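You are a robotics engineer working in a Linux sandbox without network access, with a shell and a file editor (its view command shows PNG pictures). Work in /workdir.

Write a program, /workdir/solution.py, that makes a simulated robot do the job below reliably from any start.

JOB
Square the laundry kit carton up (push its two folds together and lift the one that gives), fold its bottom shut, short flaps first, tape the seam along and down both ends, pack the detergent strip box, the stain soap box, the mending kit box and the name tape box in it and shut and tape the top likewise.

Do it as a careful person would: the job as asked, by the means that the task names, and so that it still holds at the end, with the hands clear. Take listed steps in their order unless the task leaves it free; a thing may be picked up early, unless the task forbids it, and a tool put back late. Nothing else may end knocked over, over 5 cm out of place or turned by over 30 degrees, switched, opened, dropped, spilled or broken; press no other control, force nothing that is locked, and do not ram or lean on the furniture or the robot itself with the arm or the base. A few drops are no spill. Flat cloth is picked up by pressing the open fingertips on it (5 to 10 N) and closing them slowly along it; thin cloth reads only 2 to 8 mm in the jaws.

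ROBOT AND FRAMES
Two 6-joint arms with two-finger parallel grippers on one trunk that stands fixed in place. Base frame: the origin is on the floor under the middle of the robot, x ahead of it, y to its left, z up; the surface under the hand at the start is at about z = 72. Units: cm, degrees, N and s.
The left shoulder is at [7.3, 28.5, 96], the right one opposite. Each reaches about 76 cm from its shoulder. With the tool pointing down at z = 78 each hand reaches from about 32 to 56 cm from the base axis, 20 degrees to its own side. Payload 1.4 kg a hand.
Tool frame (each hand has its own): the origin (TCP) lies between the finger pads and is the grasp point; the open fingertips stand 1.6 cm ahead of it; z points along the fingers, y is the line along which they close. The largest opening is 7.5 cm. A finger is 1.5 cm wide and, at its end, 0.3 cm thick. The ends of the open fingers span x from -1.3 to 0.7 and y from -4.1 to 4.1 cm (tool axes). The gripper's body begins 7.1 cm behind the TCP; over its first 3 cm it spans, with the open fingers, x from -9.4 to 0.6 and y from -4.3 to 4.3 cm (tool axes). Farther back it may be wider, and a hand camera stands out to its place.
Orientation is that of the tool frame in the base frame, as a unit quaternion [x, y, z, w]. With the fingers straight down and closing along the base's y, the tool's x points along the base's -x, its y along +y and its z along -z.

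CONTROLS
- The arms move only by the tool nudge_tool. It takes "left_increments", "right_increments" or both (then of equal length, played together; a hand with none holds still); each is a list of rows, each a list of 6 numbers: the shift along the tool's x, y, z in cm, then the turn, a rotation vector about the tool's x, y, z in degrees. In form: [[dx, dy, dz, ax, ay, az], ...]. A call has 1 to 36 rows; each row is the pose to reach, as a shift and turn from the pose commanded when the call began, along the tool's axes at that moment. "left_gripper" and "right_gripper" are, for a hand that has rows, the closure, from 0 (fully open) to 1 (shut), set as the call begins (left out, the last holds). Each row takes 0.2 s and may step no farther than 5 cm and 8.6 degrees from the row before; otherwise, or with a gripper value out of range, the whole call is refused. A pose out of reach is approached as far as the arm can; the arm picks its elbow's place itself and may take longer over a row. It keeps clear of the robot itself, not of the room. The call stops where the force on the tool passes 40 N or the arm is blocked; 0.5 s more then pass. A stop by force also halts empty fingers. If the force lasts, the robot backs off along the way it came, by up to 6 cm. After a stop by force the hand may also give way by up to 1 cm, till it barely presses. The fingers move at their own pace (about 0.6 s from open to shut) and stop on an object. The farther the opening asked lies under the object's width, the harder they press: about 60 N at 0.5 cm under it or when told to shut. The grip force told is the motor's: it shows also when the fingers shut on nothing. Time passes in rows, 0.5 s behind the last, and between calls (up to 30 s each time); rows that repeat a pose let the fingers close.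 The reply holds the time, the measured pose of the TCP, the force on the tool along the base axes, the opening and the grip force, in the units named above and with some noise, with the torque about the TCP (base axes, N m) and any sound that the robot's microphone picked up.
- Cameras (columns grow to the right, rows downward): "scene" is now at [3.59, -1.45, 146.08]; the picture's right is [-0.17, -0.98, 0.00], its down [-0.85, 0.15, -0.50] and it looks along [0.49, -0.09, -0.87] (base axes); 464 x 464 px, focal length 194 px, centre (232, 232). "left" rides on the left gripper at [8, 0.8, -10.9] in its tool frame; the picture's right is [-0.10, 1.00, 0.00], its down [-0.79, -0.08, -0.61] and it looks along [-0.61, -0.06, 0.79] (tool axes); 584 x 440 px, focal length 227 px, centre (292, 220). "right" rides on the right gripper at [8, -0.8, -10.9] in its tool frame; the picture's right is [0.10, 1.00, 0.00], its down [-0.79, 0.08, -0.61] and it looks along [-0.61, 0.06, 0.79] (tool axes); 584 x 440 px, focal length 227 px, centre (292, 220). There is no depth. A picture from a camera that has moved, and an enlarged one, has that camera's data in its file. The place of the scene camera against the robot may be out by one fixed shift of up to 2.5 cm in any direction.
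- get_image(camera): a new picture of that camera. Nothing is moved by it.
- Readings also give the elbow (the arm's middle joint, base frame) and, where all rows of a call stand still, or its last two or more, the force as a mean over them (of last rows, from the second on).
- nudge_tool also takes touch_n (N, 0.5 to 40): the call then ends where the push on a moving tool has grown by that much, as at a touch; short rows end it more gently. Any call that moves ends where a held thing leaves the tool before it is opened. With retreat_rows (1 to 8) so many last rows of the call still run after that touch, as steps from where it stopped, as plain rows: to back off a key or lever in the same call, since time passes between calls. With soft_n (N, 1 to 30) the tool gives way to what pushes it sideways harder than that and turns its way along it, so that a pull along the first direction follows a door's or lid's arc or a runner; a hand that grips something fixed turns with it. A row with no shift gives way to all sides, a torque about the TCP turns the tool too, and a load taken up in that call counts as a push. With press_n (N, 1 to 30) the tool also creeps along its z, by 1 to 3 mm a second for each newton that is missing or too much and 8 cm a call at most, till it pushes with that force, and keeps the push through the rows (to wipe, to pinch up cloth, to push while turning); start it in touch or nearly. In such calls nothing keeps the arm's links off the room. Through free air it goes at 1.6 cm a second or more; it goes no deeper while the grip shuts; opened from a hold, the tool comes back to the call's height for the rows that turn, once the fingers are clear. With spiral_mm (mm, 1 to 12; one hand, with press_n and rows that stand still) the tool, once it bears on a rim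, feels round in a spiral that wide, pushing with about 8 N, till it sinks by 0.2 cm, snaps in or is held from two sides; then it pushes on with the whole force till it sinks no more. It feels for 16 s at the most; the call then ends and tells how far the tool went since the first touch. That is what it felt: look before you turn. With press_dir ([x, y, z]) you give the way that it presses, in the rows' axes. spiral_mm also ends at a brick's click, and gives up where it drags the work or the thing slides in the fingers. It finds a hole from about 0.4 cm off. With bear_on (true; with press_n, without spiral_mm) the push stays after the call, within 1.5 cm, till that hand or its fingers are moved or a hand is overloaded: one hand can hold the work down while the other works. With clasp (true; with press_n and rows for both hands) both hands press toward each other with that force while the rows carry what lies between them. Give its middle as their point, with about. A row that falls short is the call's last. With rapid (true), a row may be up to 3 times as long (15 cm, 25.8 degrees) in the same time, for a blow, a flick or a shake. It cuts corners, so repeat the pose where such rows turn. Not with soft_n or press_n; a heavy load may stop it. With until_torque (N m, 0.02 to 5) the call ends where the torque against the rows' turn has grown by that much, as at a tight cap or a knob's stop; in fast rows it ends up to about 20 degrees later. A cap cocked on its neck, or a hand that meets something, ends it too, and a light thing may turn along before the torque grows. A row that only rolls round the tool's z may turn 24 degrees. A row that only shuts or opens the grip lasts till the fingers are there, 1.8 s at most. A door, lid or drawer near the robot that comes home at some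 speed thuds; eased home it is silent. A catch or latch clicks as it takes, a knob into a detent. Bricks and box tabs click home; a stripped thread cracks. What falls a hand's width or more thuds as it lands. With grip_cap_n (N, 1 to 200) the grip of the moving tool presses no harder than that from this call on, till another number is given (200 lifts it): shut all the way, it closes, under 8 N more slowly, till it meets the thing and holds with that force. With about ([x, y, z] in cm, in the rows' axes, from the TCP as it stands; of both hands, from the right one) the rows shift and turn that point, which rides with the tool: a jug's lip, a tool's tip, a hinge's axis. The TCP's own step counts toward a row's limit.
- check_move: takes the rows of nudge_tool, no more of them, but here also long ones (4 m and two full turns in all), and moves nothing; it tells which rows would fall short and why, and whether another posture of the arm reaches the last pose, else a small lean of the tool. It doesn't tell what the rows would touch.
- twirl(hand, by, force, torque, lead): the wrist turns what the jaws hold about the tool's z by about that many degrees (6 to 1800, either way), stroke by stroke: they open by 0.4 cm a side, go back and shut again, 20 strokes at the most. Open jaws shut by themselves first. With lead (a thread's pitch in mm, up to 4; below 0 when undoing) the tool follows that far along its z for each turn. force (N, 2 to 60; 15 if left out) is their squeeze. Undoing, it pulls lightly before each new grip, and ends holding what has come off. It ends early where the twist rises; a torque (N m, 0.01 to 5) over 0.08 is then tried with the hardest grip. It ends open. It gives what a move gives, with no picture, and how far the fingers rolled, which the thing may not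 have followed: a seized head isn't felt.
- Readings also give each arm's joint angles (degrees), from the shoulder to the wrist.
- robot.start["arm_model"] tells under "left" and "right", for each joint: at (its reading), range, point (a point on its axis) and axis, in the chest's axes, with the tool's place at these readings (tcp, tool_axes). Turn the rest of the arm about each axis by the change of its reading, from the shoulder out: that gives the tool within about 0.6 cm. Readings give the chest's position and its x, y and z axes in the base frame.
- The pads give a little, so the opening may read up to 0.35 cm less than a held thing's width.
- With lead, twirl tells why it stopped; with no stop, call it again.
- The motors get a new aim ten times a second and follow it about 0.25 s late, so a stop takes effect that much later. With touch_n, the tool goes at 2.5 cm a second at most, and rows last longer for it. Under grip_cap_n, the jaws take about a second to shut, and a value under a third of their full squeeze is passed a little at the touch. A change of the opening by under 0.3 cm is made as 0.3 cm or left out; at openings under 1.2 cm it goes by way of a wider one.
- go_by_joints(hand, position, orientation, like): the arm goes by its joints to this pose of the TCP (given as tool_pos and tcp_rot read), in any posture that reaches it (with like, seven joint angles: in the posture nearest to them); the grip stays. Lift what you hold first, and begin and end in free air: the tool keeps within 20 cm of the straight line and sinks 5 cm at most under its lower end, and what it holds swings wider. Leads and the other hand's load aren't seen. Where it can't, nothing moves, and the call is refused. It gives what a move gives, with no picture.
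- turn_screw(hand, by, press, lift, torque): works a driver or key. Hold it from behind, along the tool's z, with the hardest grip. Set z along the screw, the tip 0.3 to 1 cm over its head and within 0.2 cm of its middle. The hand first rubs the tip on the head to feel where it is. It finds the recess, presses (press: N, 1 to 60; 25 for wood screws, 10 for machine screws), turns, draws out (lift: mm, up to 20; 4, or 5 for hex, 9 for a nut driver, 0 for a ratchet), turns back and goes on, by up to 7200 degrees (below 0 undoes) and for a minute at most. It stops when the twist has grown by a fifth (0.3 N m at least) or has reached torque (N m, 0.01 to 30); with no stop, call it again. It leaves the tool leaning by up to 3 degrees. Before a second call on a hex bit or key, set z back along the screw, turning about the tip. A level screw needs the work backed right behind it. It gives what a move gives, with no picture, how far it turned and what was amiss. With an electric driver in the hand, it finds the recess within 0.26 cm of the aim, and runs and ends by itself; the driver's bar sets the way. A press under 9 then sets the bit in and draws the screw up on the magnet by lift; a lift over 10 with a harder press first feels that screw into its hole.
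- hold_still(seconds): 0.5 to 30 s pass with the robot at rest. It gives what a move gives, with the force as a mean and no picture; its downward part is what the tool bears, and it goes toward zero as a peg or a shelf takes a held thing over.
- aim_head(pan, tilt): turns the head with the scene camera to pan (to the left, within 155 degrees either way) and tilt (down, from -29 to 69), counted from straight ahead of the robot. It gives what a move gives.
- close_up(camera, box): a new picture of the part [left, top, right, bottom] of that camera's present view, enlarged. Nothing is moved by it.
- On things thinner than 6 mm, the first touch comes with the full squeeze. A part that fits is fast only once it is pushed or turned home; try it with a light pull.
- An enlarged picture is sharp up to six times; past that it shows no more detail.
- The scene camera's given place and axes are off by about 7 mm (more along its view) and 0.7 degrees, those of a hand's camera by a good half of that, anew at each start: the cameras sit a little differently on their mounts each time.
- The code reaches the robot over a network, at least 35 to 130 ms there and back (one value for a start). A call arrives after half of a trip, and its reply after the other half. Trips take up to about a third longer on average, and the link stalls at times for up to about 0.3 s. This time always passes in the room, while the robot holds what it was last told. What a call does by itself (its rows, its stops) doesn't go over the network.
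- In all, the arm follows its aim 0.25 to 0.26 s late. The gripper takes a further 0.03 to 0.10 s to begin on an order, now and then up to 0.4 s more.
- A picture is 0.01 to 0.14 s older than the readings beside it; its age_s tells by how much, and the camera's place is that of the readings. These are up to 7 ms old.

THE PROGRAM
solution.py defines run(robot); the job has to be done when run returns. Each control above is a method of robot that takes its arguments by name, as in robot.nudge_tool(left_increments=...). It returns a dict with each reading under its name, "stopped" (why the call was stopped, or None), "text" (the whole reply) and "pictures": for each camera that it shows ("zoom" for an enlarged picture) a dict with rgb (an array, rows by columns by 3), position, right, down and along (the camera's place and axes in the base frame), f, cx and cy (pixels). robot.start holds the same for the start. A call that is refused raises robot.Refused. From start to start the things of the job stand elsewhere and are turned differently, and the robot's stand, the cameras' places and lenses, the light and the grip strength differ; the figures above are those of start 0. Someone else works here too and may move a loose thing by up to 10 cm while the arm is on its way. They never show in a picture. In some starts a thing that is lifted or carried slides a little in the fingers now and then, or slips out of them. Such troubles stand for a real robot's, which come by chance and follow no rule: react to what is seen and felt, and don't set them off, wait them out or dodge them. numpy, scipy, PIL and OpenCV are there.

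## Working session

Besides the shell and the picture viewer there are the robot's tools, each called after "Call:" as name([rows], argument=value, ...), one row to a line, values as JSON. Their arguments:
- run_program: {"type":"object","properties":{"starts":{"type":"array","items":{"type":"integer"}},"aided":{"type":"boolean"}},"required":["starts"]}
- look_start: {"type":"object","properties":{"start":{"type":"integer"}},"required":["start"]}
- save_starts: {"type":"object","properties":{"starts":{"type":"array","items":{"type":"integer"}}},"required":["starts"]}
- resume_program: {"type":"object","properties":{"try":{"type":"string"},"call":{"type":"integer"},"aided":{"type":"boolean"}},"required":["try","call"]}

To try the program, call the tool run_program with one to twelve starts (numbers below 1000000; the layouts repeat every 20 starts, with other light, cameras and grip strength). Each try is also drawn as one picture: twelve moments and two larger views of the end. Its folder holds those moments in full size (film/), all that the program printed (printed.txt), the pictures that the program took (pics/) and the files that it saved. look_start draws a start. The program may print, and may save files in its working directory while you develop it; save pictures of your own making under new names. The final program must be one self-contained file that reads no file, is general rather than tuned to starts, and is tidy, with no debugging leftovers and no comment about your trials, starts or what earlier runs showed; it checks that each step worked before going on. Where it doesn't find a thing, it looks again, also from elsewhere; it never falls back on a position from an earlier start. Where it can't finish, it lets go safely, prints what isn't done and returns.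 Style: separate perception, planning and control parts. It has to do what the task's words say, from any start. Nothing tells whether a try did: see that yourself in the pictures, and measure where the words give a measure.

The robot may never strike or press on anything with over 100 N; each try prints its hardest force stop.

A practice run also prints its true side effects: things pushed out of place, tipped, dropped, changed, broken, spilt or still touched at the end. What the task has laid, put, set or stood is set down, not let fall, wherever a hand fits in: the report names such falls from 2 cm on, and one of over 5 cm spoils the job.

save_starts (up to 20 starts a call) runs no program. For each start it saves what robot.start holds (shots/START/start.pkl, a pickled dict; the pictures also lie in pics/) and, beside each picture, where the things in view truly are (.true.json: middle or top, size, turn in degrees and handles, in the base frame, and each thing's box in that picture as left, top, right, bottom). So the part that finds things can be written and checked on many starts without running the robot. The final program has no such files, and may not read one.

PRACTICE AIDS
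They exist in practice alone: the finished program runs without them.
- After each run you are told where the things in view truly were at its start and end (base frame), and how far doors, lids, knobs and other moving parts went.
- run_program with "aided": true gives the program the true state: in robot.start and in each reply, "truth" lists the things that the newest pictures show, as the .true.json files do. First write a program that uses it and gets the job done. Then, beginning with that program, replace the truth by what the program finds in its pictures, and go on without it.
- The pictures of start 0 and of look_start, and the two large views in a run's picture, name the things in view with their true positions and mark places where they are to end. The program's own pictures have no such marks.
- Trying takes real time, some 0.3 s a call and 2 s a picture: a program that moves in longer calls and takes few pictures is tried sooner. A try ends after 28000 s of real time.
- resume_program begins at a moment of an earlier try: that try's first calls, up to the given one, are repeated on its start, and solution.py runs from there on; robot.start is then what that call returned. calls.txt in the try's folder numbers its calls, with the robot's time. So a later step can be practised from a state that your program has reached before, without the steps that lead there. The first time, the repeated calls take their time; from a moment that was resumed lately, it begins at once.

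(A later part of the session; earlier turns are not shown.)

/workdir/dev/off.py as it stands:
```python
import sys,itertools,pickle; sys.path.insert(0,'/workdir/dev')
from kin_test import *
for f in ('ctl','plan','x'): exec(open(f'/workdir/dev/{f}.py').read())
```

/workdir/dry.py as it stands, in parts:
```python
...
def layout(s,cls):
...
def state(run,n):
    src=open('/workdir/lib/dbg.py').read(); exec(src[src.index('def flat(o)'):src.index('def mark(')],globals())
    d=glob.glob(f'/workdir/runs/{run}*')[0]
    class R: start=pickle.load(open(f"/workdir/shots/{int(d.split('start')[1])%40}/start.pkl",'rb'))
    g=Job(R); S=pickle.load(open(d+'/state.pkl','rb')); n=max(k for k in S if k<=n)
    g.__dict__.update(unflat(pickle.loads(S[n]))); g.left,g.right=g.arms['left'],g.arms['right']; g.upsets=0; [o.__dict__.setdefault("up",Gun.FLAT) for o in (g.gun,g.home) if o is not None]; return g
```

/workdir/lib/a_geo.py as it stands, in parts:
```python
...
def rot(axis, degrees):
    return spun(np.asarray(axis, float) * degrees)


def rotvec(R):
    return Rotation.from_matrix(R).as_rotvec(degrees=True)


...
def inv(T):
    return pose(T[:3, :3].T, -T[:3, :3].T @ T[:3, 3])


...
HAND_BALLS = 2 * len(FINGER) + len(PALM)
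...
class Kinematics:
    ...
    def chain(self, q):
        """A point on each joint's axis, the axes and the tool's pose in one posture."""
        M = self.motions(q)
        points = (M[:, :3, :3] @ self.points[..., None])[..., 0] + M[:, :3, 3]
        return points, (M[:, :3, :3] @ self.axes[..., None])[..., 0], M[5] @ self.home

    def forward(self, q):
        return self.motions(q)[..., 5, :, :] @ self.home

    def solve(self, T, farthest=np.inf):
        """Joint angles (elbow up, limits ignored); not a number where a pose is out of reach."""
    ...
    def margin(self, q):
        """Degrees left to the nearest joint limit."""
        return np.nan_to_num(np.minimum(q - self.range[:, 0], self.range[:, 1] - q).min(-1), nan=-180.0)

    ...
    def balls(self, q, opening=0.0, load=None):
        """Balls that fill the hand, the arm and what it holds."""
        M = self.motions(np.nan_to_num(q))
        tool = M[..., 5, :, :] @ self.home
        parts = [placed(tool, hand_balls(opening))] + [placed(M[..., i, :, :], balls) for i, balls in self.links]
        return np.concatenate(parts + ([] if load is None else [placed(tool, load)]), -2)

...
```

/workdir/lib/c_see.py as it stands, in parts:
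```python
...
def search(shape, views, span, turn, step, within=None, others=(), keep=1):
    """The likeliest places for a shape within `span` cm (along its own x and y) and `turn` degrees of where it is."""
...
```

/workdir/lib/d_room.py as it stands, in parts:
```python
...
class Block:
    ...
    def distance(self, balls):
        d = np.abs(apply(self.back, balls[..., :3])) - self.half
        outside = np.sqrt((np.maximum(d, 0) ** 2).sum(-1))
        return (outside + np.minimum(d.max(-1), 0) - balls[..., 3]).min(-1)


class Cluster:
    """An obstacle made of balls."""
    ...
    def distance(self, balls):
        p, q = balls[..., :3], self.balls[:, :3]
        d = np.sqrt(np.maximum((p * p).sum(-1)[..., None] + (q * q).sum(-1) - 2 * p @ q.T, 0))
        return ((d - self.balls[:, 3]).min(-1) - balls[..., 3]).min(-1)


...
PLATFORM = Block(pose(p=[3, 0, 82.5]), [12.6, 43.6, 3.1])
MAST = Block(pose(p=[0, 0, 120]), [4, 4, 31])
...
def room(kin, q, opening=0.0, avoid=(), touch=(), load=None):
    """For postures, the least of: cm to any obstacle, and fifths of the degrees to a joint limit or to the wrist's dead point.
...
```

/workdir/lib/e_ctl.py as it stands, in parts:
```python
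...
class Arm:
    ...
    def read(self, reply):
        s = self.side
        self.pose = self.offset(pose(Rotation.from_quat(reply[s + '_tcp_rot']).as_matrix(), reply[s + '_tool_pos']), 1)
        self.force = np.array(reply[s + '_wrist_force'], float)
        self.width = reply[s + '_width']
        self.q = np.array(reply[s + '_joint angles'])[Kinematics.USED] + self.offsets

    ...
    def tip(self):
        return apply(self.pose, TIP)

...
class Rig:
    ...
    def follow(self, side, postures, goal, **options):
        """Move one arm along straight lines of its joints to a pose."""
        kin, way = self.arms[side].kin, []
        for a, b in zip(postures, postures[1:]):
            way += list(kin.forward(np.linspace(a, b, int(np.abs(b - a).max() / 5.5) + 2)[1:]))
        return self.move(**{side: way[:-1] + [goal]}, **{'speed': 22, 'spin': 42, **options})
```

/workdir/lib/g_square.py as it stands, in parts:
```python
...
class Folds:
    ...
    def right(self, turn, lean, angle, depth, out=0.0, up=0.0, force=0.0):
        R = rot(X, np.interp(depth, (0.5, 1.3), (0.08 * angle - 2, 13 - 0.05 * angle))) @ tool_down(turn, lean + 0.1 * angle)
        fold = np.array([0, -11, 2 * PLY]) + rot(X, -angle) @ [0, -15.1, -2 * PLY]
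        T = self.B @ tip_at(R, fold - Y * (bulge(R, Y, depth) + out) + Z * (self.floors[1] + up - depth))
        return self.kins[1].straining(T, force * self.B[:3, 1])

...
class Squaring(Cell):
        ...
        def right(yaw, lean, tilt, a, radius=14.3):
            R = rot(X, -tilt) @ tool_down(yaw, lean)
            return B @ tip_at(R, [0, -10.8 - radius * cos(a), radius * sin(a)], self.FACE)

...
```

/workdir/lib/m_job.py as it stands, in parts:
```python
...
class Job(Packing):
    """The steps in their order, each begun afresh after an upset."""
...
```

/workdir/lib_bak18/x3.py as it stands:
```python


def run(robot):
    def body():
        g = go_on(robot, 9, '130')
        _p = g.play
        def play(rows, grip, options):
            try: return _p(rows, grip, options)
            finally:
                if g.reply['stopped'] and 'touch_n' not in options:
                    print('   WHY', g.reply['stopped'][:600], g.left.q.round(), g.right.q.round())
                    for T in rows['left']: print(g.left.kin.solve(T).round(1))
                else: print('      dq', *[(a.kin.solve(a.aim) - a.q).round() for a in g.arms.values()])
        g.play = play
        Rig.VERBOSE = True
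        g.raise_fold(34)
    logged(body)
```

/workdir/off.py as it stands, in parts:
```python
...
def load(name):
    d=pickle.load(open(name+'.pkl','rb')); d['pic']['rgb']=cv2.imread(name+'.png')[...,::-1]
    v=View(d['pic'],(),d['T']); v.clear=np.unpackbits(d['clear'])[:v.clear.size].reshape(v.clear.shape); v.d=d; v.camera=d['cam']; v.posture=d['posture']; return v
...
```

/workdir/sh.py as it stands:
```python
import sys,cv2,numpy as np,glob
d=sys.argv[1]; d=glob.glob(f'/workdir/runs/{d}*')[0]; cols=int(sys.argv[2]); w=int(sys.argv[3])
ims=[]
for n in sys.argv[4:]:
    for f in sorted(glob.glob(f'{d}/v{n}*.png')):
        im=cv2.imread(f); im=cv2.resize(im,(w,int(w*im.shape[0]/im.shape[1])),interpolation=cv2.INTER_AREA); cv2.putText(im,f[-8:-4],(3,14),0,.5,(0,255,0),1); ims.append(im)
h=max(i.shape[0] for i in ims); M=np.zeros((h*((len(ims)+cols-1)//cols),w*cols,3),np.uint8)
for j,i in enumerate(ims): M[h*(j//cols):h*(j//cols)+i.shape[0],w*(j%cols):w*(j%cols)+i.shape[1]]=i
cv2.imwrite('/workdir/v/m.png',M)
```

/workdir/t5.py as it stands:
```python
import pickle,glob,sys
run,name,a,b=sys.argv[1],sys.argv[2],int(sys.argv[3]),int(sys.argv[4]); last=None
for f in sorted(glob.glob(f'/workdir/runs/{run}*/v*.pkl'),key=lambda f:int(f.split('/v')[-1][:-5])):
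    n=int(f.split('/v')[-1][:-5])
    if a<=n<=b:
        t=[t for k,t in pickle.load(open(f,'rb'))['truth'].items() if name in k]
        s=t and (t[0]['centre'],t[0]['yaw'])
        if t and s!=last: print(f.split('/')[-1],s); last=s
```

```bash
cd /workdir; cat > t4.py <<'E'
exec(open('dry.py').read())
import re
g=layout(0,Job)
seen=set()
for f in sorted(glob.glob('runs/1[0-9][0-9]_*/log.txt')):
    for l in open(f):
        if "robot's body" in l and 'q=[' in l:
            qs=[np.array([float(x) for x in m.split()]) for m in re.findall(r'q=\[([^\]]*)\]',l)]
            sides=[s for s,k in (('left',' L p='),('right',' R p=')) if k in l]
            out=[]
            for s,q in zip(sides,qs):
                kin=g.arms[s].kin; b=kin.balls(q,0.)
                base=Cluster(np.array([[*kin.base, z, 6.0] for z in (88, 92, 96)]))
                d={n:np.array([o.distance(b[i:i+1]) for i in range(len(b))]) for n,o in (('plat',PLATFORM),('mast',MAST),('base',base))}
                d['base'][HAND_BALLS+4:]=99
                out.append(s[0]+str(q.astype(int).tolist())+' '+' '.join(f'{n}={v.min():.1f}@{v.argmin()}' for n,v in d.items()))
            key=(f,tuple((np.concatenate(qs)//15)))
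            if key in seen: continue
            seen.add(key); print(f[5:16],l.split()[0],' | '.join(out))
E
python3 t4.py | tail -50
```

```text
104_start21 #167 l[21, 19, 84, 62, 42, 4] plat=17.4@31 mast=18.0@30 base=21.2@22 | r[27, -42, 137, 52, 86, 3] plat=12.2@0 mast=19.6@14 base=0.3@22
104_start21 #479 r[69, 51, 78, 13, 65, -20] plat=3.4@14 mast=4.0@30 base=31.1@26
104_start21 #497 r[67, 53, 72, 25, 57, -15] plat=3.0@0 mast=4.8@30 base=32.2@26
105_start21 #495 l[25, 22, 130, 54, 86, -44] plat=3.9@1 mast=17.3@30 base=9.5@22
105_start22 #393 l[18, 11, 154, -45, 48, 20] plat=5.5@22 mast=18.1@30 base=9.5@26 | r[-16, -14, 172, -28, 34, -18] plat=1.2@22 mast=17.6@30 base=1.6@25
105_start26 #497 l[36, 20, 152, -66, 59, -62] plat=9.6@25 mast=15.1@30 base=10.3@26 | r[-36, 12, 169, -27, 15, -39] plat=0.0@22 mast=23.9@31 base=3.1@25
105_start26 #503 r[-36, 12, 169, -27, 15, -40] plat=0.2@22 mast=23.9@31 base=3.1@25
113_start24 #638 l[36, 1, 160, -22, 96, 6] plat=-0.3@22 mast=16.1@29 base=6.9@25
113_start24 #640 l[36, -3, 160, -18, 96, 6] plat=-0.6@22 mast=16.6@29 base=6.6@22
113_start24 #676 l[35, 11, 163, -36, 95, 6] plat=-0.4@22 mast=15.6@29 base=5.7@25
120_start21 #556 l[27, 19, 132, 51, 88, -39] plat=4.2@1 mast=16.9@30 base=8.2@22
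120_start21 #560 l[30, 14, 137, 50, 88, -47] plat=2.9@1 mast=16.5@30 base=8.2@22
120_start21 #564 l[30, 9, 134, 58, 88, -48] plat=3.1@1 mast=16.7@29 base=8.0@3
120_start21 #573 l[31, 17, 139, 44, 88, -50] plat=3.0@3 mast=16.2@30 base=8.5@15
120_start21 #590 l[16, 10, 136, 55, 96, 79] plat=3.9@0 mast=16.8@22 base=9.0@14
120_start21 #598 l[16, 6, 144, 52, 99, 116] plat=3.1@2 mast=18.3@30 base=5.7@16
120_start21 #615 l[27, 17, 134, 52, 87, -52] plat=3.8@1 mast=16.9@30 base=9.2@7
120_start21 #643 l[14, 15, 134, 57, 95, 84] plat=3.7@0 mast=18.4@22 base=9.4@14
129_start20 #114 l[55, 63, 63, 25, 87, -6] plat=10.9@31 mast=10.2@30 base=33.7@26 | r[-40, 8, 163, -9, 66, -51] plat=-1.7@21 mast=23.1@30 base=5.7@25
130_start20 #89 r[19, 42, 117, 69, 70, -68] plat=2.4@0 mast=20.1@31 base=10.3@0
130_start20 #141 l[51, 73, 43, 52, 80, 23] plat=8.8@31 mast=12.5@30 base=35.2@22 | r[-42, 26, 139, 19, 94, -34] plat=0.3@22 mast=26.7@31 base=8.3@22
130_start29 #42 r[21, 39, 118, 62, 77, -53] plat=4.3@0 mast=19.7@31 base=11.8@2
130_start29 #52 r[30, 42, 126, 54, 70, -56] plat=0.9@2 mast=17.8@30 base=9.5@22
130_start29 #107 l[49, 73, 41, 52, 81, 25] plat=8.8@31 mast=13.4@30 base=36.0@22 | r[-42, 22, 139, 11, 86, -38] plat=1.9@22 mast=26.0@31 base=11.2@22
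130_start29 #143 l[48, 67, 53, 47, 82, 27] plat=10.0@31 mast=13.4@30 base=34.5@22 | r[-36, 27, 134, 18, 91, -35] plat=1.0@22 mast=26.3@31 base=11.1@22
130_start29 #177 l[47, 61, 67, 38, 82, 26] plat=10.9@22 mast=13.4@30 base=32.3@22 | r[-40, 16, 150, 2, 81, -42] plat=-0.0@22 mast=24.8@31 base=9.1@22
130_start30 #68 l[48, 65, 60, 32, 82, 20] plat=10.5@31 mast=13.3@30 base=34.2@26 | r[-40, 23, 141, 15, 91, -33] plat=-0.5@22 mast=26.0@31 base=8.2@22
134_start20 #135 l[50, 70, 54, 22, 75, 18] plat=9.4@31 mast=12.8@30 base=35.0@26 | r[-63, 31, 130, 25, 92, 2] plat=-0.5@22 mast=28.9@31 base=7.3@22
134_start20 #217 l[49, 66, 62, 18, 76, 20] plat=10.3@31 mast=12.9@30 base=33.9@26 | r[-62, 31, 130, 25, 92, 2] plat=-0.5@22 mast=28.8@31 base=7.3@22
134_start29 #45 r[26, 30, 124, 55, 77, -57] plat=4.8@0 mast=17.7@30 base=12.4@6
135_start29 #45 r[26, 30, 124, 55, 77, -56] plat=4.8@0 mast=17.7@30 base=12.4@6
137_start20 #286 r[59, 45, 100, 47, 72, -7] plat=1.9@6 mast=7.9@30 base=16.7@22
137_start20 #370 l[45, 43, 105, 18, 82, 31] plat=4.6@22 mast=12.8@30 base=23.3@22 | r[-25, 24, 142, 21, 92, -8] plat=0.2@22 mast=24.9@31 base=2.7@22
137_start20 #697 l[45, 20, 147, -62, 76, -5] plat=10.1@25 mast=13.0@29 base=12.0@26 | r[-52, -20, 165, 19, 41, 38] plat=3.3@17 mast=13.3@30 base=1.7@22
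137_start20 #756 r[-48, -14, 135, 68, 64, -12] plat=6.2@1 mast=15.6@30 base=1.4@22
137_start20 #764 r[-52, -9, 135, 67, 65, 3] plat=5.7@1 mast=17.1@30 base=2.9@22
137_start20 #779 r[-52, -4, 134, 70, 64, -9] plat=4.9@1 mast=19.0@30 base=2.4@22
137_start20 #787 r[-58, 1, 135, 68, 62, -1] plat=4.3@1 mast=21.1@30 base=2.9@22
137_start20 #791 r[-59, 1, 135, 68, 62, 1] plat=4.3@1 mast=21.1@30 base=3.2@22
137_start20 #802 r[-39, -16, 134, 73, 70, -6] plat=6.3@1 mast=15.5@30 base=2.8@22
137_start20 #825 r[-50, -2, 135, 72, 65, -18] plat=3.9@1 mast=19.8@30 base=2.0@22
137_start20 #829 r[-54, 0, 134, 71, 64, -9] plat=4.2@1 mast=20.6@30 base=2.7@22
137_start20 #883 r[-59, 1, 134, 69, 62, 1] plat=4.7@1 mast=21.1@30 base=3.6@22
137_start29 #429 l[49, 13, 159, -64, 85, -11] plat=6.6@22 mast=12.3@29 base=7.4@25 | r[-46, -19, 160, 24, 39, 31] plat=5.6@15 mast=14.1@30 base=1.3@22
137_start29 #477 r[-49, -10, 134, 64, 63, -17] plat=6.1@1 mast=16.9@30 base=1.4@22
137_start29 #481 r[-50, -7, 134, 64, 64, -1] plat=6.0@1 mast=17.9@30 base=2.5@22
137_start29 #485 r[-50, -5, 137, 63, 65, 8] plat=4.7@1 mast=18.6@30 base=2.7@22
137_start29 #528 l[71, 35, 82, 36, 69, -42] plat=3.5@1 mast=4.3@29 base=30.1@26 | r[-15, 16, 111, 39, 62, -64] plat=17.6@31 mast=23.0@31 base=22.9@26
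137_start30 #578 l[72, 34, 85, 31, 75, -28] plat=3.3@1 mast=4.0@28 base=29.5@26 | r[-15, 18, 108, 40, 62, -65] plat=17.4@31 mast=23.2@31 base=23.8@26
137_start39 #432 l[55, -2, 164, -22, 104, 95] plat=1.2@14 mast=5.1@22 base=5.2@25 | r[22, 54, 66, 54, 52, -40] plat=12.8@31 mast=19.8@31 base=31.8@22
```

```bash
cd /workdir; cat mk; cat lib/x4.py lib/x3.py; cp -r lib lib_bak20; cat > lib/x1.py <<'E'


def run(robot):
    g = Job(robot); out = []
    chance = np.random.default_rng(5)
    for side in ('left', 'right'):
        arm, other = g.arms[side], g.other(side)
        g.follow(other.side, [other.q, np.array([other.way * -other.kin.signs[0] * -40, -10, 90, 60, 90, 0.])], other.kin.forward(np.array([other.way * -other.kin.signs[0] * -40, -10, 90, 60, 90, 0.])))
        home = np.array([0, 5, 90, 60, 90, 0.])
        g.follow(side, [arm.q, home], arm.kin.forward(home))
        kin = arm.kin
        print(side, arm.q.round(), arm.tip.round(), other.tip.round())
        q = chance.uniform([-85, -40, 45, -60, 35, -120], [85, 70, 170, 85, 145, 120], (60000, 6))
        T = kin.forward(q); r = room(kin, q, 0.0)
        ok = (T[:, 2, 2] < -0.25) & (T[:, 2, 3] < 105) & (T[:, 2, 3] > 75) & (kin.margin(q) > 8) & (r > -2) & (r < 2.5) & (np.abs(kin.solve(T) - q).max(1) < 1)
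        b = kin.balls(q, 0.0)
        near = np.minimum.reduce([PLATFORM.distance(b), MAST.distance(b), Cluster(np.array([[*kin.base, z, 6.0] for z in (88, 92, 96)])).distance(b[:, :HAND_BALLS + 4])])
        ok &= near < 2.5
        kind = np.argmin([PLATFORM.distance(b) + 2, MAST.distance(b), Cluster(np.array([[*kin.base, z, 6.0] for z in (88, 92, 96)])).distance(b[:, :HAND_BALLS + 4])], 0)
        picks = np.concatenate([np.flatnonzero(ok & (kind == k))[:n] for k, n in ((0, 110), (1, 70), (2, 130))])
        for i in picks:
            s = 1 - (1 - np.linspace(0, 1, 31)[1:, None]) ** 1.7
            way = kin.solve(arm.aim) * (1 - s) + q[i] * s
            steps = inv(arm.aim) @ kin.forward(way)
            try:
                r = robot.check_move(**{side + '_increments': np.hstack([steps[:, :3, 3], rotvec(steps[:, :3, :3])]).round(3).tolist()})
                out.append((side, way, r['text']))
            except robot.Refused as e:
                out.append((side, way, 'REFUSED ' + str(e)))
    pickle.dump(out, open('probe.pkl', 'wb'))
    for o in out[:3]: print(o[2][:500])
E
./mkj x1
```

```text
#!/bin/bash
cd /workdir; f=""; for a in "$@"; do f="$f $(ls lib/$a*.py | head -1)"; done; cat $f > solution.py; python3 -c "import ast;ast.parse(open('solution.py').read())"
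def run(robot):
    logged(lambda: Job(robot).work())
def run(robot):
    ims = [robot.get_image(camera=c)['pictures'][c] for c in ('scene', 'left', 'right')]
    pickle.dump(ims, open('ims.pkl', 'wb'))
    cv2.imwrite('all.png', np.hstack([p['rgb'][:440, :, ::-1] for p in ims]))
    r = robot.hold_still(seconds=0.5)
    print(r['right_tool_pos'], r['right_tcp_rot'], r['right_joint angles'])
```

Call:
run_program(starts=[1], aided=true)

```text
start 1: the program ran to its end; ended at 73 s after 624 calls; force stops 1, the hardest at 48 N; side effects: none; picture: runs/138_start1/film.png
truly, at the start (base frame, cm): laundry kit carton middle [29.7, -7.3, 73.1], turned -92.0 degrees; detergent strip box middle [41.5, 12.1, 74.3], turned -155.0 degrees; laundry kit carton inside top [25.2, -7.2, 80.7], turned -92.0 degrees; stain soap box middle [26.6, 25.6, 74.4], turned -90.0 degrees; mending kit box middle [29.8, 14.7, 74.0], turned -103.0 degrees; name tape box middle [19.8, 24.6, 74.1], turned 100.0 degrees; laundry kit carton back top flap middle [38.1, -22.6, 74.0], turned to 0.0 degrees (shut 90.0, open 0.0); laundry kit carton front top flap middle [38.6, -7.6, 73.1], turned to 0.0 degrees (shut 90.0, open 0.0); black work board middle [30.4, -15.9, 72.4], turned -92.0 degrees; laundry kit carton left top flap middle [38.3, -4.1, 73.7], turned to 0.0 degrees (shut 90.0, open 0.0); laundry kit carton back wall middle [29.2, -22.3, 74.0], turned to 178.0 degrees (shut 90.0, open 0.0); laundry kit carton left wall middle [29.8, -3.8, 73.7], turned to 2.0 degrees (shut 90.0, open 0.0); laundry kit carton back bottom flap middle [20.3, -22.0, 74.0], turned to 0.0 degrees (shut 90.0, open 0.0); laundry kit carton front bottom flap middle [20.8, -7.1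, 73.1], turned to 0.0 degrees (shut 90.0, open 0.0); laundry kit carton left bottom flap middle [21.3, -3.6, 73.7], turned to 0.0 degrees (shut 90.0, open 0.0); carton leaflet middle [65.2, -17.9, 85.3], turned -86.0 degrees
truly, at the end (base frame, cm): laundry kit carton middle [29.7, -7.3, 73.1], turned -92.0 degrees; detergent strip box middle [41.5, 12.1, 74.3], turned -155.0 degrees; laundry kit carton inside top [25.2, -7.2, 80.7], turned -92.0 degrees; stain soap box middle [26.6, 25.6, 74.4], turned -90.0 degrees; mending kit box middle [29.8, 14.7, 74.0], turned -103.0 degrees; name tape box middle [19.8, 24.6, 74.1], turned 100.0 degrees; laundry kit carton back top flap middle [38.1, -22.6, 74.0], turned to 0.0 degrees (shut 90.0, open 0.0); laundry kit carton back wall middle [29.2, -22.3, 74.0], turned to 178.0 degrees (shut 90.0, open 0.0); red tape gun middle [29.7, -48.8, 75.8], turned -2.0 degrees; carton leaflet middle [65.2, -17.9, 85.3], turned -86.0 degrees; black work board middle [30.4, -15.9, 72.4], turned -92.0 degrees; laundry kit carton back bottom flap middle [20.3, -22.0, 74.0], turned to 0.0 degrees (shut 90.0, open 0.0); laundry kit carton front top flap middle [38.6, -7.6, 73.1], turned to 0.0 degrees (shut 90.0, open 0.0); laundry kit carton left top flap middle [38.3, -4.1, 73.7], turned to 0.0 degrees (shut 90.0, open 0.0); laundry kit carton left wall middle [29.8, -3.8, 73.7], turned to 2.0 degrees (shut 90.0, open 0.0); laundry kit carton front bottom flap middle [20.8, -7.1, 73.1], turned to 0.0 degrees (shut 90.0, open 0.0)
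truly, parts that move: laundry kit carton back top flap turns from 90 (shut) to 0 (open) degrees: 0 at the start, 0 to 0 on the way, 0 at the end; laundry kit carton front top flap turns from 90 (shut) to 0 (open) degrees: 0 at the start, 0 to 0 on the way, 0 at the end; laundry kit carton left top flap turns from 90 (shut) to 0 (open) degrees: 0 at the start, 0 to 0 on the way, 0 at the end; laundry kit carton back wall turns from 90 (shut) to 0 (open) degrees: 178 at the start, 178 to 178 on the way, 178 at the end; laundry kit carton left wall turns from 90 (shut) to 0 (open) degrees: 2 at the start, 2 to 2 on the way, 2 at the end; laundry kit carton back bottom flap turns from 90 (shut) to 0 (open) degrees: 0 at the start, 0 to 0 on the way, 0 at the end; laundry kit carton front bottom flap turns from 90 (shut) to 0 (open) degrees: 0 at the start, 0 to 0 on the way, 0 at the end; laundry kit carton left bottom flap turns from 90 (shut) to 0 (open) degrees: 0 at the start, 0 to 0 on the way, 0 at the end
left [ 0.  5. 90. 60. 90.  0.] [ 42.  30. 101.] [ 32. -52. 110.]
#3 L p=39.3,36.9,106.1 c=39.3,36.9,106.1 F=2,-2,0 w=7.18  STOP in row 7 (left hand): the force on the tool passed its limit a
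right [-0.  5. 90. 60. 90.  0.] [ 42. -30. 101.] [ 39.  37. 106.]
every row is in reach
every row is in reach
left hand would fall short: row 26, 27, 28, 29, 30 (row 26: the arm would meet the robot's body; short by 0.4 cm and 3.0 degrees; no clear posture reaches the last pose from here; it does with the tool turned by [4.0, 27.0, 12.0] degrees about the base axes)
```

```bash
cd /workdir; cat > t4.py <<'E'
exec(open('dry.py').read())
import re
g=layout(1,Job); P=pickle.load(open('runs/138_start1/probe.pkl','rb'))
hit=[];free=[]
import collections; print(collections.Counter(re.sub(r'[\d.]+','',t.split('(row')[-1])[:50] for _,_,t in P))
def dist(kin,q):
    b=kin.balls(q,7.5)
    base=Cluster(np.array([[*kin.base, z, 6.0] for z in (88, 92, 96)]))
    d={n:np.array([o.distance(b[i:i+1]) for i in range(len(b))]) for n,o in (('plat',PLATFORM),('mast',MAST),('base',base))}
    d['base'][HAND_BALLS+4:]=99
    d['up']=np.append(Cluster(b[30:32]).distance(b[:23,None]),[99]*9)
    return d
for side,way,t in P:
    kin=g.arms[side].kin
    m=re.search(r"\(row (\d+): the arm would meet the robot's body; short by ([\d.]+)",t)
    if m:
        k=int(m.group(1))-1; hit.append((side,way[k],float(m.group(2)),dist(kin,way[k]))); 
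        if k: free.append((side,way[k-1],0,dist(kin,way[k-1])))
    elif 'every row' in t: free.append((side,way[-1],0,dist(kin,way[-1])))
print(len(hit),len(free))
pickle.dump((hit,free),open('hits.pkl','wb'))
for name in ('plat','mast','base'):
  for lab,S in (('hit',hit),('free',free)):
    by=collections.defaultdict(list)
    for side,q,sh,d in S:
        k=min(('plat','mast','base'),key=lambda k:d[k].min())
        if k==name: by[d[k].argmin()].append(d[k].min())
    print(name,lab,' '.join(f"@{b}(n{len(v)}:{min(v):.1f}/{np.median(v):.1f}/{max(v):.1f})" for b,v in sorted(by.items()) if len(v)>1))
E
python3 t4.py
```

```text
Counter({" : the arm would meet the robot's body; short by  ": 384, 'every row is in reach': 224, ' : the arm would meet the other arm; short by  cm ': 9, ' : joint  at its end ( is at the shoulder); short ': 3})
384 608
plat hit @0(n53:-0.4/0.3/1.0) @1(n53:-0.7/0.3/1.6) @2(n13:-0.1/0.4/0.8) @3(n10:-0.2/0.1/1.0) @4(n6:-0.0/0.2/2.0) @5(n2:0.4/1.2/2.0) @6(n10:0.0/0.3/0.9) @7(n9:-0.3/0.3/1.0) @8(n2:0.6/0.8/1.0) @9(n7:-0.2/0.1/1.3) @10(n9:-0.3/0.0/0.6) @11(n12:-0.5/0.2/1.6) @12(n9:-0.6/0.5/0.7) @13(n15:-0.7/0.2/0.9) @16(n3:0.5/0.8/0.8) @17(n2:1.2/1.5/1.8) @22(n35:-0.7/0.0/1.5)
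plat free @0(n61:-0.2/1.1/3.0) @1(n60:0.2/1.1/2.4) @2(n16:0.2/0.9/3.5) @3(n17:0.3/0.9/1.7) @4(n5:0.2/0.8/2.3) @5(n2:1.0/1.7/2.4) @6(n10:0.7/1.1/1.3) @7(n12:0.5/0.9/1.7) @8(n2:1.6/1.6/1.7) @9(n6:0.8/1.1/1.3) @10(n12:0.4/0.8/1.9) @11(n17:-0.6/0.8/1.9) @12(n9:0.1/1.1/1.5) @13(n15:-0.6/0.8/1.6) @16(n4:-0.4/1.2/1.2) @19(n7:-0.5/0.3/2.3) @22(n74:-0.5/0.9/2.3)
mast hit @11(n3:-1.0/-0.5/-0.4)
mast free @0(n5:-3.9/-2.2/-0.4) @1(n4:-2.8/-0.7/0.1) @2(n3:-3.8/-1.1/-0.3) @7(n2:-2.2/-1.3/-0.3) @10(n4:-1.5/0.1/1.3) @11(n6:-2.1/-0.5/0.7) @12(n2:-2.3/-1.3/-0.2) @13(n3:-2.1/-0.1/-0.1) @16(n2:-0.3/0.1/0.6) @17(n2:0.2/0.7/1.1) @22(n21:-1.8/0.1/2.4) @26(n3:0.3/0.4/1.2) @27(n6:-0.6/0.4/2.4) @28(n11:-1.2/0.8/2.2) @29(n13:-0.6/1.1/2.5) @30(n4:-0.7/1.4/1.7)
base hit @0(n7:-0.9/-0.4/1.7) @1(n3:-2.2/-0.8/0.1) @2(n4:0.3/0.4/1.6) @3(n2:1.3/1.4/1.4) @6(n5:-0.2/0.2/0.7) @7(n5:-0.4/0.5/1.0) @9(n2:0.3/0.4/0.4) @10(n7:-2.0/0.1/1.1) @11(n10:-2.1/-0.5/0.6) @12(n12:-1.0/0.3/1.2) @13(n9:-0.1/0.6/1.5) @22(n55:-0.9/0.6/2.7)
base free @0(n5:-0.2/0.0/2.1) @1(n3:-1.7/-0.7/0.8) @2(n5:0.7/0.9/1.8) @3(n2:0.1/1.1/2.0) @6(n4:0.5/0.9/1.5) @7(n4:0.5/1.1/1.8) @8(n3:0.9/1.1/1.4) @9(n3:-0.3/0.9/1.2) @10(n8:-1.8/0.3/1.8) @11(n13:-1.8/0.3/1.9) @12(n11:-0.6/0.8/1.8) @13(n13:0.3/0.9/1.9) @22(n106:-1.2/1.1/2.9)
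```

```bash
cd /workdir; cat > t4.py <<'E'
exec(open('dry.py').read())
import re
from scipy.optimize import minimize
g=layout(1,Job)
hit,free=pickle.load(open('hits.pkl','rb'))
# the camera ball against the base
def local(side,q,i):
    kin=g.arms[side].kin; b=kin.balls(q,7.5)[i]; d=b[:2]-kin.base
    c=rot(Z,-(q[0]*kin.signs[0]))[:2,:2]@d
    return c[0],c[1],b[2],np.hypot(*d)
rows=[(lab,)+local(s,q,22)+(d['base'].min(),d['up'].min()) for lab,S in (('H',hit),('f',free)) for s,q,sh,d in S if d['base'].argmin()==22 and d['base'].min()<d['plat'].min() and d['base'].min()<3]
for z0 in range(86,108,2):
    H=[r[4] for r in rows if r[0]=='H' and z0<=r[3]<z0+2]; F=[r[4] for r in rows if r[0]=='f' and z0<=r[3]<z0+2]
    print(z0,'hit',np.round(sorted(H)[-5:],1),'free',np.round(sorted(F)[:5],1))
seen=set();v=[]
for f in sorted(glob.glob('runs/1[0-9][0-9]_*/log.txt')):
    for l in open(f):
        if "robot's body" in l and 'q=[' in l:
            qs=[np.array([float(x) for x in m.split()]) for m in re.findall(r'q=\[([^\]]*)\]',l)]
            sides=[s for s,k in (('left',' L p='),('right',' R p=')) if k in l]
            r=[]
            for s,q in zip(sides,qs):
                kin=g.arms[s].kin; b=kin.balls(q,7.5)
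                r.append(min(PLATFORM.distance(b),Cluster(np.array([[*kin.base, z, 6.0] for z in (88, 92, 96)])).distance(b[:HAND_BALLS+4])))
            v.append(round(min(r),1))
            if min(r)>1.5: print(f[5:16],l.split()[0],qs,np.round(r,1))
print(np.percentile(v,[10,50,75,90,100]))
E
python3 t4.py
```

```text
86 hit [] free [7.5]
88 hit [8.3 8.7 8.7 9.1 9.3] free [7.1 7.1 7.9 8.  8.9]
90 hit [6.9 8.1] free [6.3 7.1 7.8 7.9 8.3]
92 hit [7.1 7.3 7.4 8.1 8.3] free [6.9 7.3 7.5 7.6 7.8]
94 hit [7.8 7.8 7.9 7.9 9. ] free [7.  7.5 8.  8.1 8.1]
96 hit [6.8 7.8 8.1 8.1 8.3] free [7.1 8.  8.2 8.4 8.5]
98 hit [7.6 7.6 7.7 7.7 7.8] free [6.6 6.8 7.2 7.3 7.7]
100 hit [5.6 6.2 7.  7.1 7.7] free [5.9 6.1 6.2 6.3 7.1]
102 hit [5.1 5.1 5.2 5.5] free [5.3 5.4 5.5 5.6 5.6]
104 hit [4.2 5.3 5.3 5.6 5.8] free [3.1 3.4 3.5 3.9 3.9]
106 hit [2.4] free [2.9]
130_start29 #42 [array([ 21.,  39., 118.,  62.,  77., -53.])] [1.5]
130_start29 #107 [array([49., 73., 41., 52., 81., 25.]), array([-42.,  22., 139.,  11.,  86., -38.])] [8.8 1.9]
134_start29 #45 [array([ 26.,  30., 124.,  55.,  77., -57.])] [1.6]
135_start29 #45 [array([ 26.,  30., 124.,  55.,  77., -56.])] [1.5]
137_start20 #697 [array([ 45.,  20., 147., -62.,  76.,  -5.]), array([-52., -20., 165.,  19.,  41.,  38.])] [10.1  1.6]
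137_start20 #760 [array([-51., -11., 135.,  68.,  64.,  -3.])] [2.3]
137_start20 #764 [array([-52.,  -9., 135.,  67.,  65.,   3.])] [2.9]
137_start20 #768 [array([-53.,  -8., 136.,  66.,  65.,   7.])] [2.6]
137_start20 #779 [array([-52.,  -4., 134.,  70.,  64.,  -9.])] [2.4]
137_start20 #783 [array([-55.,  -1., 134.,  69.,  63.,  -3.])] [2.2]
137_start20 #787 [array([-58.,   1., 135.,  68.,  62.,  -1.])] [1.7]
137_start20 #791 [array([-59.,   1., 135.,  68.,  62.,   1.])] [1.8]
137_start20 #802 [array([-39., -16., 134.,  73.,  70.,  -6.])] [2.8]
137_start20 #806 [array([-49.,  -9., 135.,  70.,  68.,   4.])] [3.3]
137_start20 #810 [array([-51.,  -8., 136.,  68.,  68.,   8.])] [2.8]
137_start20 #814 [array([-53.,  -7., 137.,  66.,  67.,  10.])] [2.2]
137_start20 #825 [array([-50.,  -2., 135.,  72.,  65., -18.])] [1.9]
137_start20 #829 [array([-54.,  -0., 134.,  71.,  64.,  -9.])] [2.1]
137_start20 #833 [array([-56.,   2., 134.,  69.,  63.,  -4.])] [1.7]
137_start20 #837 [array([-57.,   2., 135.,  68.,  62.,  -1.])] [1.5]
137_start20 #848 [array([-39., -16., 134.,  73.,  70.,  -7.])] [2.7]
137_start20 #852 [array([-48., -11., 135.,  69.,  69.,   1.])] [2.7]
137_start20 #856 [array([-51.,  -9., 135.,  67.,  68.,   6.])] [2.9]
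137_start20 #860 [array([-52.,  -8., 136.,  66.,  68.,   9.])] [2.5]
137_start20 #871 [array([-53.,  -3., 134.,  70.,  64.,  -9.])] [2.3]
137_start20 #875 [array([-56.,  -0., 134.,  68.,  63.,  -3.])] [1.8]
137_start20 #879 [array([-58.,   1., 135.,  68.,  62.,  -0.])] [1.7]
137_start20 #883 [array([-59.,   1., 134.,  69.,  62.,   1.])] [2.2]
137_start29 #481 [array([-50.,  -7., 134.,  64.,  64.,  -1.])] [2.5]
137_start29 #485 [array([-50.,  -5., 137.,  63.,  65.,   8.])] [1.6]
137_start29 #528 [array([ 71.,  35.,  82.,  36.,  69., -42.]), array([-15.,  16., 111.,  39.,  62., -64.])] [ 1.9 17.6]
137_start30 #578 [array([ 72.,  34.,  85.,  31.,  75., -28.]), array([-15.,  18., 108.,  40.,  62., -65.])] [ 1.5 17.5]
[-1.3   0.2   1.6   2.38  3.3 ]
```

```bash
cd /workdir; cat > t4.py <<'E'
exec(open('dry.py').read())
for run,side,qs in (('137_start20','right',[[-49,-9,135,70,68,4],[-39,-16,134,73,70,-6],[-58,1,135,68,62,-1],[-52,-20,165,19,41,38]]),('137_start30','left',[[72,34,85,31,75,-28]]),('137_start29','right',[[-50,-7,134,64,64,-1]])):
    g=state(run,600); a=g.arms[side]; kin=a.kin; print(a.offsets.round(1))
    for q in qs:
        for qq in (np.array(q,float),q-a.offsets):
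            b=kin.balls(qq,7.5); print('  ',round(PLATFORM.distance(b),1),round(Cluster(np.array([[*kin.base, z, 6.0] for z in (88, 92, 96)])).distance(b[:HAND_BALLS+4]),1),b[22,:3].round(1),kin.base.round(1),end=' |')
        print()
E
python3 t4.py
```

```text
[-2.4  1.   0.3  2.2 -1.4  5. ]
   3.4 3.4 [ 11.6 -32.5 105.2] [  6. -30.] |   3.0 2.4 [ 10.9 -33.1 104.3] [  6. -30.] |
   4.7 2.8 [  9.3 -32.3 105.7] [  6. -30.] |   4.6 2.2 [  9.1 -33.4 104.8] [  6. -30.] |
   1.7 3.0 [ 11.5 -35.  103.7] [  6. -30.] |   1.0 2.1 [ 10.8 -35.4 102.6] [  6. -30.] |
   1.7 1.7 [ 14.9 -27.1  97.2] [  6. -30.] |   1.8 1.1 [ 14.4 -27.1  95.9] [  6. -30.] |
[ 0.2 -0.1  1.2 -3.4 -1.2 -0.2]
   1.5 29.5 [22.2 -4.5 93.8] [ 6. 30.] |   1.6 29.8 [22.2 -3.8 94.5] [ 6. 30.] |
[ 1.4  0.8 -0.1 -2.1  2.   3.1]
   3.0 2.5 [ 11.8 -34.1 103.3] [  6. -30.] |   3.3 2.4 [ 11.  -34.1 103.7] [  6. -30.] |
```

```bash
cd /workdir; cat > t4.py <<'E'
exec(open('dry.py').read())
g=layout(1,Job); hit,free=pickle.load(open('hits.pkl','rb'))
print(g.right.kin.shoulder,g.right.kin.upper)
def seg(kin,q):
    p,_,_=kin.chain(q); b=kin.balls(q,7.5); a=np.array([*(kin.base+kin.shoulder[0]*rot(Z,q[0]*kin.signs[0])[:2,0]),kin.shoulder[1]]); e=b[30,:3]
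    t=np.clip((b[:27,:3]-a)@(e-a)/((e-a)@(e-a)),0,1); d=np.linalg.norm(b[:27,:3]-a-t[:,None]*(e-a),axis=1)-b[:27,3]
    return d.min(),d.argmin(),t[d.argmin()]
for lab,S in (('H',hit),('f',free)):
    r=np.array([(*seg(g.arms[s].kin,q),d['base'].min(),d['plat'].min()) for s,q,sh,d in S])
    k=(r[:,3]>1.0)&(r[:,4]>1.0)&(r[:,0]<7)
    print(lab,k.sum()); print(np.round(r[k][np.argsort(r[k][:,0])][:14],1).tolist())
for run,side,qs in (('137_start20','right',[[-49,-9,135,70,68,4],[-39,-16,134,73,70,-6],[-58,1,135,68,62,-1],[-52,-20,165,19,41,38]]),('137_start29','right',[[-50,-7,134,64,64,-1]])):
    h=state(run,600); a=h.arms[side]
    for q in qs: print(np.round(seg(a.kin,np.array(q,float)),1),np.round(seg(a.kin,q-a.offsets),1))
E
python3 t4.py
```

```text
[ 2.01 96.  ] 26.396026160087064
H 29
[[2.5, 22.0, 0.3, 1.2, 5.0], [2.8, 22.0, 0.3, 2.7, 6.1], [2.9, 22.0, 0.3, 1.8, 6.0], [2.9, 22.0, 0.3, 2.5, 4.4], [3.0, 22.0, 0.3, 1.1, 6.2], [3.1, 22.0, 0.3, 2.0, 2.9], [3.1, 22.0, 0.3, 2.1, 2.9], [3.3, 22.0, 0.3, 2.3, 4.1], [3.5, 22.0, 0.2, 1.3, 5.1], [3.5, 22.0, 0.3, 1.3, 4.3], [3.5, 22.0, 0.3, 2.2, 3.0], [3.7, 22.0, 0.3, 1.5, 3.4], [4.0, 22.0, 0.2, 1.2, 3.9], [4.0, 22.0, 0.2, 1.4, 6.3]]
f 90
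[[2.9, 22.0, 0.3, 1.1, 2.6], [3.1, 22.0, 0.3, 1.6, 5.6], [3.1, 22.0, 0.3, 2.0, 6.1], [3.2, 22.0, 0.3, 2.9, 6.3], [3.2, 22.0, 0.3, 2.2, 5.0], [3.3, 22.0, 0.3, 2.7, 4.7], [3.4, 22.0, 0.3, 1.5, 7.2], [3.4, 22.0, 0.3, 1.5, 6.5], [3.5, 22.0, 0.2, 1.4, 2.7], [3.6, 22.0, 0.3, 2.4, 3.1], [3.6, 22.0, 0.3, 2.5, 3.1], [3.7, 22.0, 0.3, 2.0, 4.5], [3.7, 22.0, 0.2, 1.5, 5.2], [3.9, 22.0, 0.3, 2.1, 3.6]]
[ 3.9 22.   0.3] [ 3.5 22.   0.3]
[ 2.9 22.   0.3] [ 3.3 22.   0.3]
[ 3.7 22.   0.3] [ 3.5 22.   0.3]
[ 5.9 26.   0.4] [ 6.  26.   0.4]
[ 4.3 22.   0.3] [ 3.8 22.   0.3]
```

```bash
cd /workdir; for s in 31 39; do echo == $s; grep -v "^  pair\|^  edge\|^  pinch" runs/137_start$s/log.txt | tail -32 | cut -c1-170; tail -7 runs/137_start$s/grip.txt | cut -c1-200; done
```

```text
== 31
  fit tape g 0.36 2 (0, 0, 1)
  fit tape g 0.4 2 (0, 0, -1)
  fit tape g 0.32 2 (0.115, 0.993, 0)
  gun (0.375, -0.927, 0) [ 51. -41. 136.] -3.6 0 [ 36. -48. 150.] [ 0.21 -0.52  0.83]
  topple right 4.0 (1, 0, 30) {1: np.float64(1.5), -1: np.float64(16.799707737616167)}
  fit tape g 0.49 2 (0.375, -0.927, 0)
  fit tape g 0.51 2 (0, 0, 1)
  fit tape g 0.28 2 (0.375, -0.927, 0)
  fit tape g 0.46 2 (0.115, 0.993, 0)
  fit tape g 0.41 3 (0, 0, -1)
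  fit tape g 0.28 3 (0, 0, 1)
  fit tape g 0.33 3 (0, 0, -1)
  fit tape g 0.2 3 (0.375, -0.927, 0)
  fit tape g 0.38 3 (0.115, 0.993, 0)
  fit tape g 0.24 3 (0, 0, -1)
  fit tape g 0.08 3 (0, 0, 1)
  fit tape g 0.04 3 (0, 0, -1)
  fit tape g 0.28 3 (0.375, -0.927, 0)
  fit tape g 0.22 3 (0.115, 0.993, 0)
  fit tape g 0.29 3 (0, 0, -1)
  fit tape g 0.33 3 (0, 0, 1)
  fit tape g 0.22 3 (0, 0, -1)
  fit tape g 0.33 3 (0.375, -0.927, 0)
  fit tape g 0.36 3 (0.115, 0.993, 0)
  fit tape g 0.35 3 (0, 0, -1)
  fit tape g 0.45 3 (0, 0, 1)
  fit tape g 0.35 3 (0, 0, -1)
  fit tape g 0.36 3 (0.375, -0.927, 0)
  gun (0.115, 0.993, 0) [ 25. -11. 124.] -5.2 -12 [ 39. -45.  60.] [0.08 0.66 0.74]
  topple right -3.7 (1, -30, 45) {1: np.float64(2.22045948786287), -1: np.float64(13.5)}
#328 760s tape_e 36,-13,86/-60 | 36,-14/-60 90,90,90,90,90 thud
Stopped: the tape gun is out of reach. Not done: tape the bottom; turn the carton over; pack the four boxes; fold the top shut; tape the top; put the tape gun back.
#237 533s rows=35 z=97 up=-0.6,0.4,0.7 h=-13.0,-3.1,3.4 c=-3.7,-1.3,3.2 F=2.3,0.0,-3.1 ff=57.9 w=2.17  
#238 540s rows=35 z=81 up=-0.0,-0.0,1.0 h=-12.7,-2.2,3.0 c=-3.4,-0.3,2.8 F=0.5,-0.5,-3.8 ff=57.9 w=2.17  
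#239 542s rows=3 z=78 up=-0.0,-0.0,1.0 h=-12.7,-2.1,2.9 c=-3.3,-0.4,2.9 F=0.7,0.7,-3.7 ff=58.1 w=2.17  
#240 542s rows=1 z=77 up=0.0,0.0,1.0 h=-12.7,-2.2,3.0 c=-3.3,-0.3,2.9 F=0.5,0.7,-3.6 ff=58.2 w=2.17  
#241 544s rows=8 z=75 up=0.0,-0.0,1.0 h=-12.6,-2.2,3.0 c=-3.4,-0.4,3.0 F=-1.0,-0.1,0.2 ff=58.2 w=2.17  
#296 642s rows=6 z=80 up=0.0,-0.0,1.0 h=-12.8,-2.2,2.9 c=-3.4,-0.3,2.8 F=-0.5,-0.5,-3.9 ff=58.7 w=2.17  
#297 647s rows=20 z=92 up=-0.6,-0.6,0.5 h=-12.6,-2.5,3.3 c=-3.3,-1.0,3.2 F=0.4,-0.3,-4.1 ff=58.2 w=2.17  
== 39
  hold [-4.  6. 17.]
[-4.  5. 21.]
  confirm tape gun 0.69 0.68 [0.5 1. ] 2
  width 2.2 [-0. -1.  1.]
the tape gun has slipped out of the fingers; trying again
  fit tape g 0.44 1 (0.375, -0.927, 0)
  fit tape g 0.51 1 (0, 0, 1)
  fit tape g 0.48 1 (0, 0, -1)
  fit tape g 0.54 1 (0.375, -0.927, 0)
  fit tape g 0.36 1 (0.115, 0.993, 0)
  fit tape g 0.37 2 (0.375, -0.927, 0)
  fit tape g 0.41 2 (0, 0, 1)
  fit tape g 0.36 2 (0, 0, -1)
  fit tape g 0.37 2 (0.375, -0.927, 0)
  fit tape g 0.45 2 (0.115, 0.993, 0)
  fit tape g 0.35 4 (0.115, 0.993, 0)
  fit tape g 0.31 4 (0, 0, 1)
  fit tape g 0.39 4 (0, 0, -1)
  fit tape g 0.32 4 (0.375, -0.927, 0)
  fit tape g 0.36 4 (0.115, 0.993, 0)
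  fit tape g 0.42 4 (0.115, 0.993, 0)
  fit tape g 0.38 4 (0, 0, 1)
  fit tape g 0.4 4 (0, 0, -1)
  fit tape g 0.34 4 (0.375, -0.927, 0)
  fit tape g 0.41 4 (0.115, 0.993, 0)
  fit tape g 0.38 4 (0.115, 0.993, 0)
  fit tape g 0.35 4 (0, 0, 1)
  fit tape g 0.4 4 (0, 0, -1)
  fit tape g 0.36 4 (0.375, -0.927, 0)
  fit tape g 0.33 4 (0.115, 0.993, 0)
#775 1556s tape_e 35,-5,78/-55 Bt=79 Ft=79 | 35,-6/-57 90,90,90,90,90 rip snap
Stopped: the tape gun is not found. Not done: tape the top; put the tape gun back.
#716 1411s rows=13 z=119 up=-0.8,0.6,-0.0 h=-13.2,-3.5,3.4 c=-3.9,-1.6,3.2 F=0.5,-1.1,-5.6 ff=51.1 w=2.2 snap 
#717 1418s rows=29 z=101 up=-0.6,0.0,0.8 h=-12.9,-3.4,3.2 c=-3.5,-1.5,3.0 F=1.8,0.3,-3.1 ff=51.3 w=2.2  
#718 1424s rows=28 z=81 up=-0.0,-0.0,1.0 h=-12.3,-2.6,2.9 c=-3.0,-0.5,2.9 F=-0.3,0.4,-3.5 ff=51.4 w=2.2  
#719 1425s rows=3 z=78 up=-0.0,-0.0,1.0 h=-12.3,-2.6,2.9 c=-3.0,-0.6,2.8 F=0.2,0.4,-3.5 ff=50.8 w=2.2  
#720 1426s rows=1 z=77 up=-0.0,-0.0,1.0 h=-12.2,-2.6,2.9 c=-2.9,-0.7,2.8 F=-0.9,0.7,-3.2 ff=50.8 w=2.2  
#721 1428s rows=8 z=75 up=0.0,-0.0,1.0 h=-12.3,-2.6,2.9 c=-2.9,-0.7,2.9 F=-0.9,-1.5,0.1 ff=51.0 w=2.2  
#752 1475s rows=6 z=80 up=-0.0,-0.0,1.0 h=-12.2,-2.5,3.0 c=-2.9,-0.6,2.9 F=0.7,-0.4,-4.9 ff=51.0 w=2.2  
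```

```bash
cd /workdir; python3 t5.py 137_start39 "red tape gun" 745 780 | head; python3 t5.py 137_start31 "red tape gun" 290 330 | head; ls runs/137_start39 | grep "^v7[5-7].*png" | tr '\n' ' '; echo; ls runs/137_start31 | grep "^v\(29\|3[0-2]\).*png" | tr '\n' ' '; sed -n '753,756p' runs/137_start39/calls.txt | cut -c1-200
```

```text
v745r.pkl ([35.7, -32.8, 75.8], 45.0)
v760s.pkl ([44.9, -26.5, 81.6], 69.0)
v291l.pkl ([33.2, -52.3, 75.8], 17.0)
v313r.pkl ([54.0, -43.2, 78.6], 136.0)
v319r.pkl ([48.9, -51.2, 76.8], 149.0)
v760s.png v761l.png v762r.png v764r.png v766r.png v768r.png v769s.png v771r.png v772s.png v774r.png v775s.png 
v291l.png v292r.png v306s.png v307l.png v308r.png v310r.png v311s.png v313r.png v314s.png v319r.png v320s.png v322r.png v324r.png v326r.png v328r.png 753 1481.9 s nudge_tool
754 1483.7 s nudge_tool
755 1485.5 s nudge_tool
756 1486.3 s nudge_tool
```

```bash
cd /workdir; python3 sh.py 137_start39 3 420 760s 762r 764r 768r 769s 774r; cp v/m.png v/m1.png; python3 sh.py 137_start31 3 420 311s 313r 314s 319r 320s 324r
```

```text
(no output)
```

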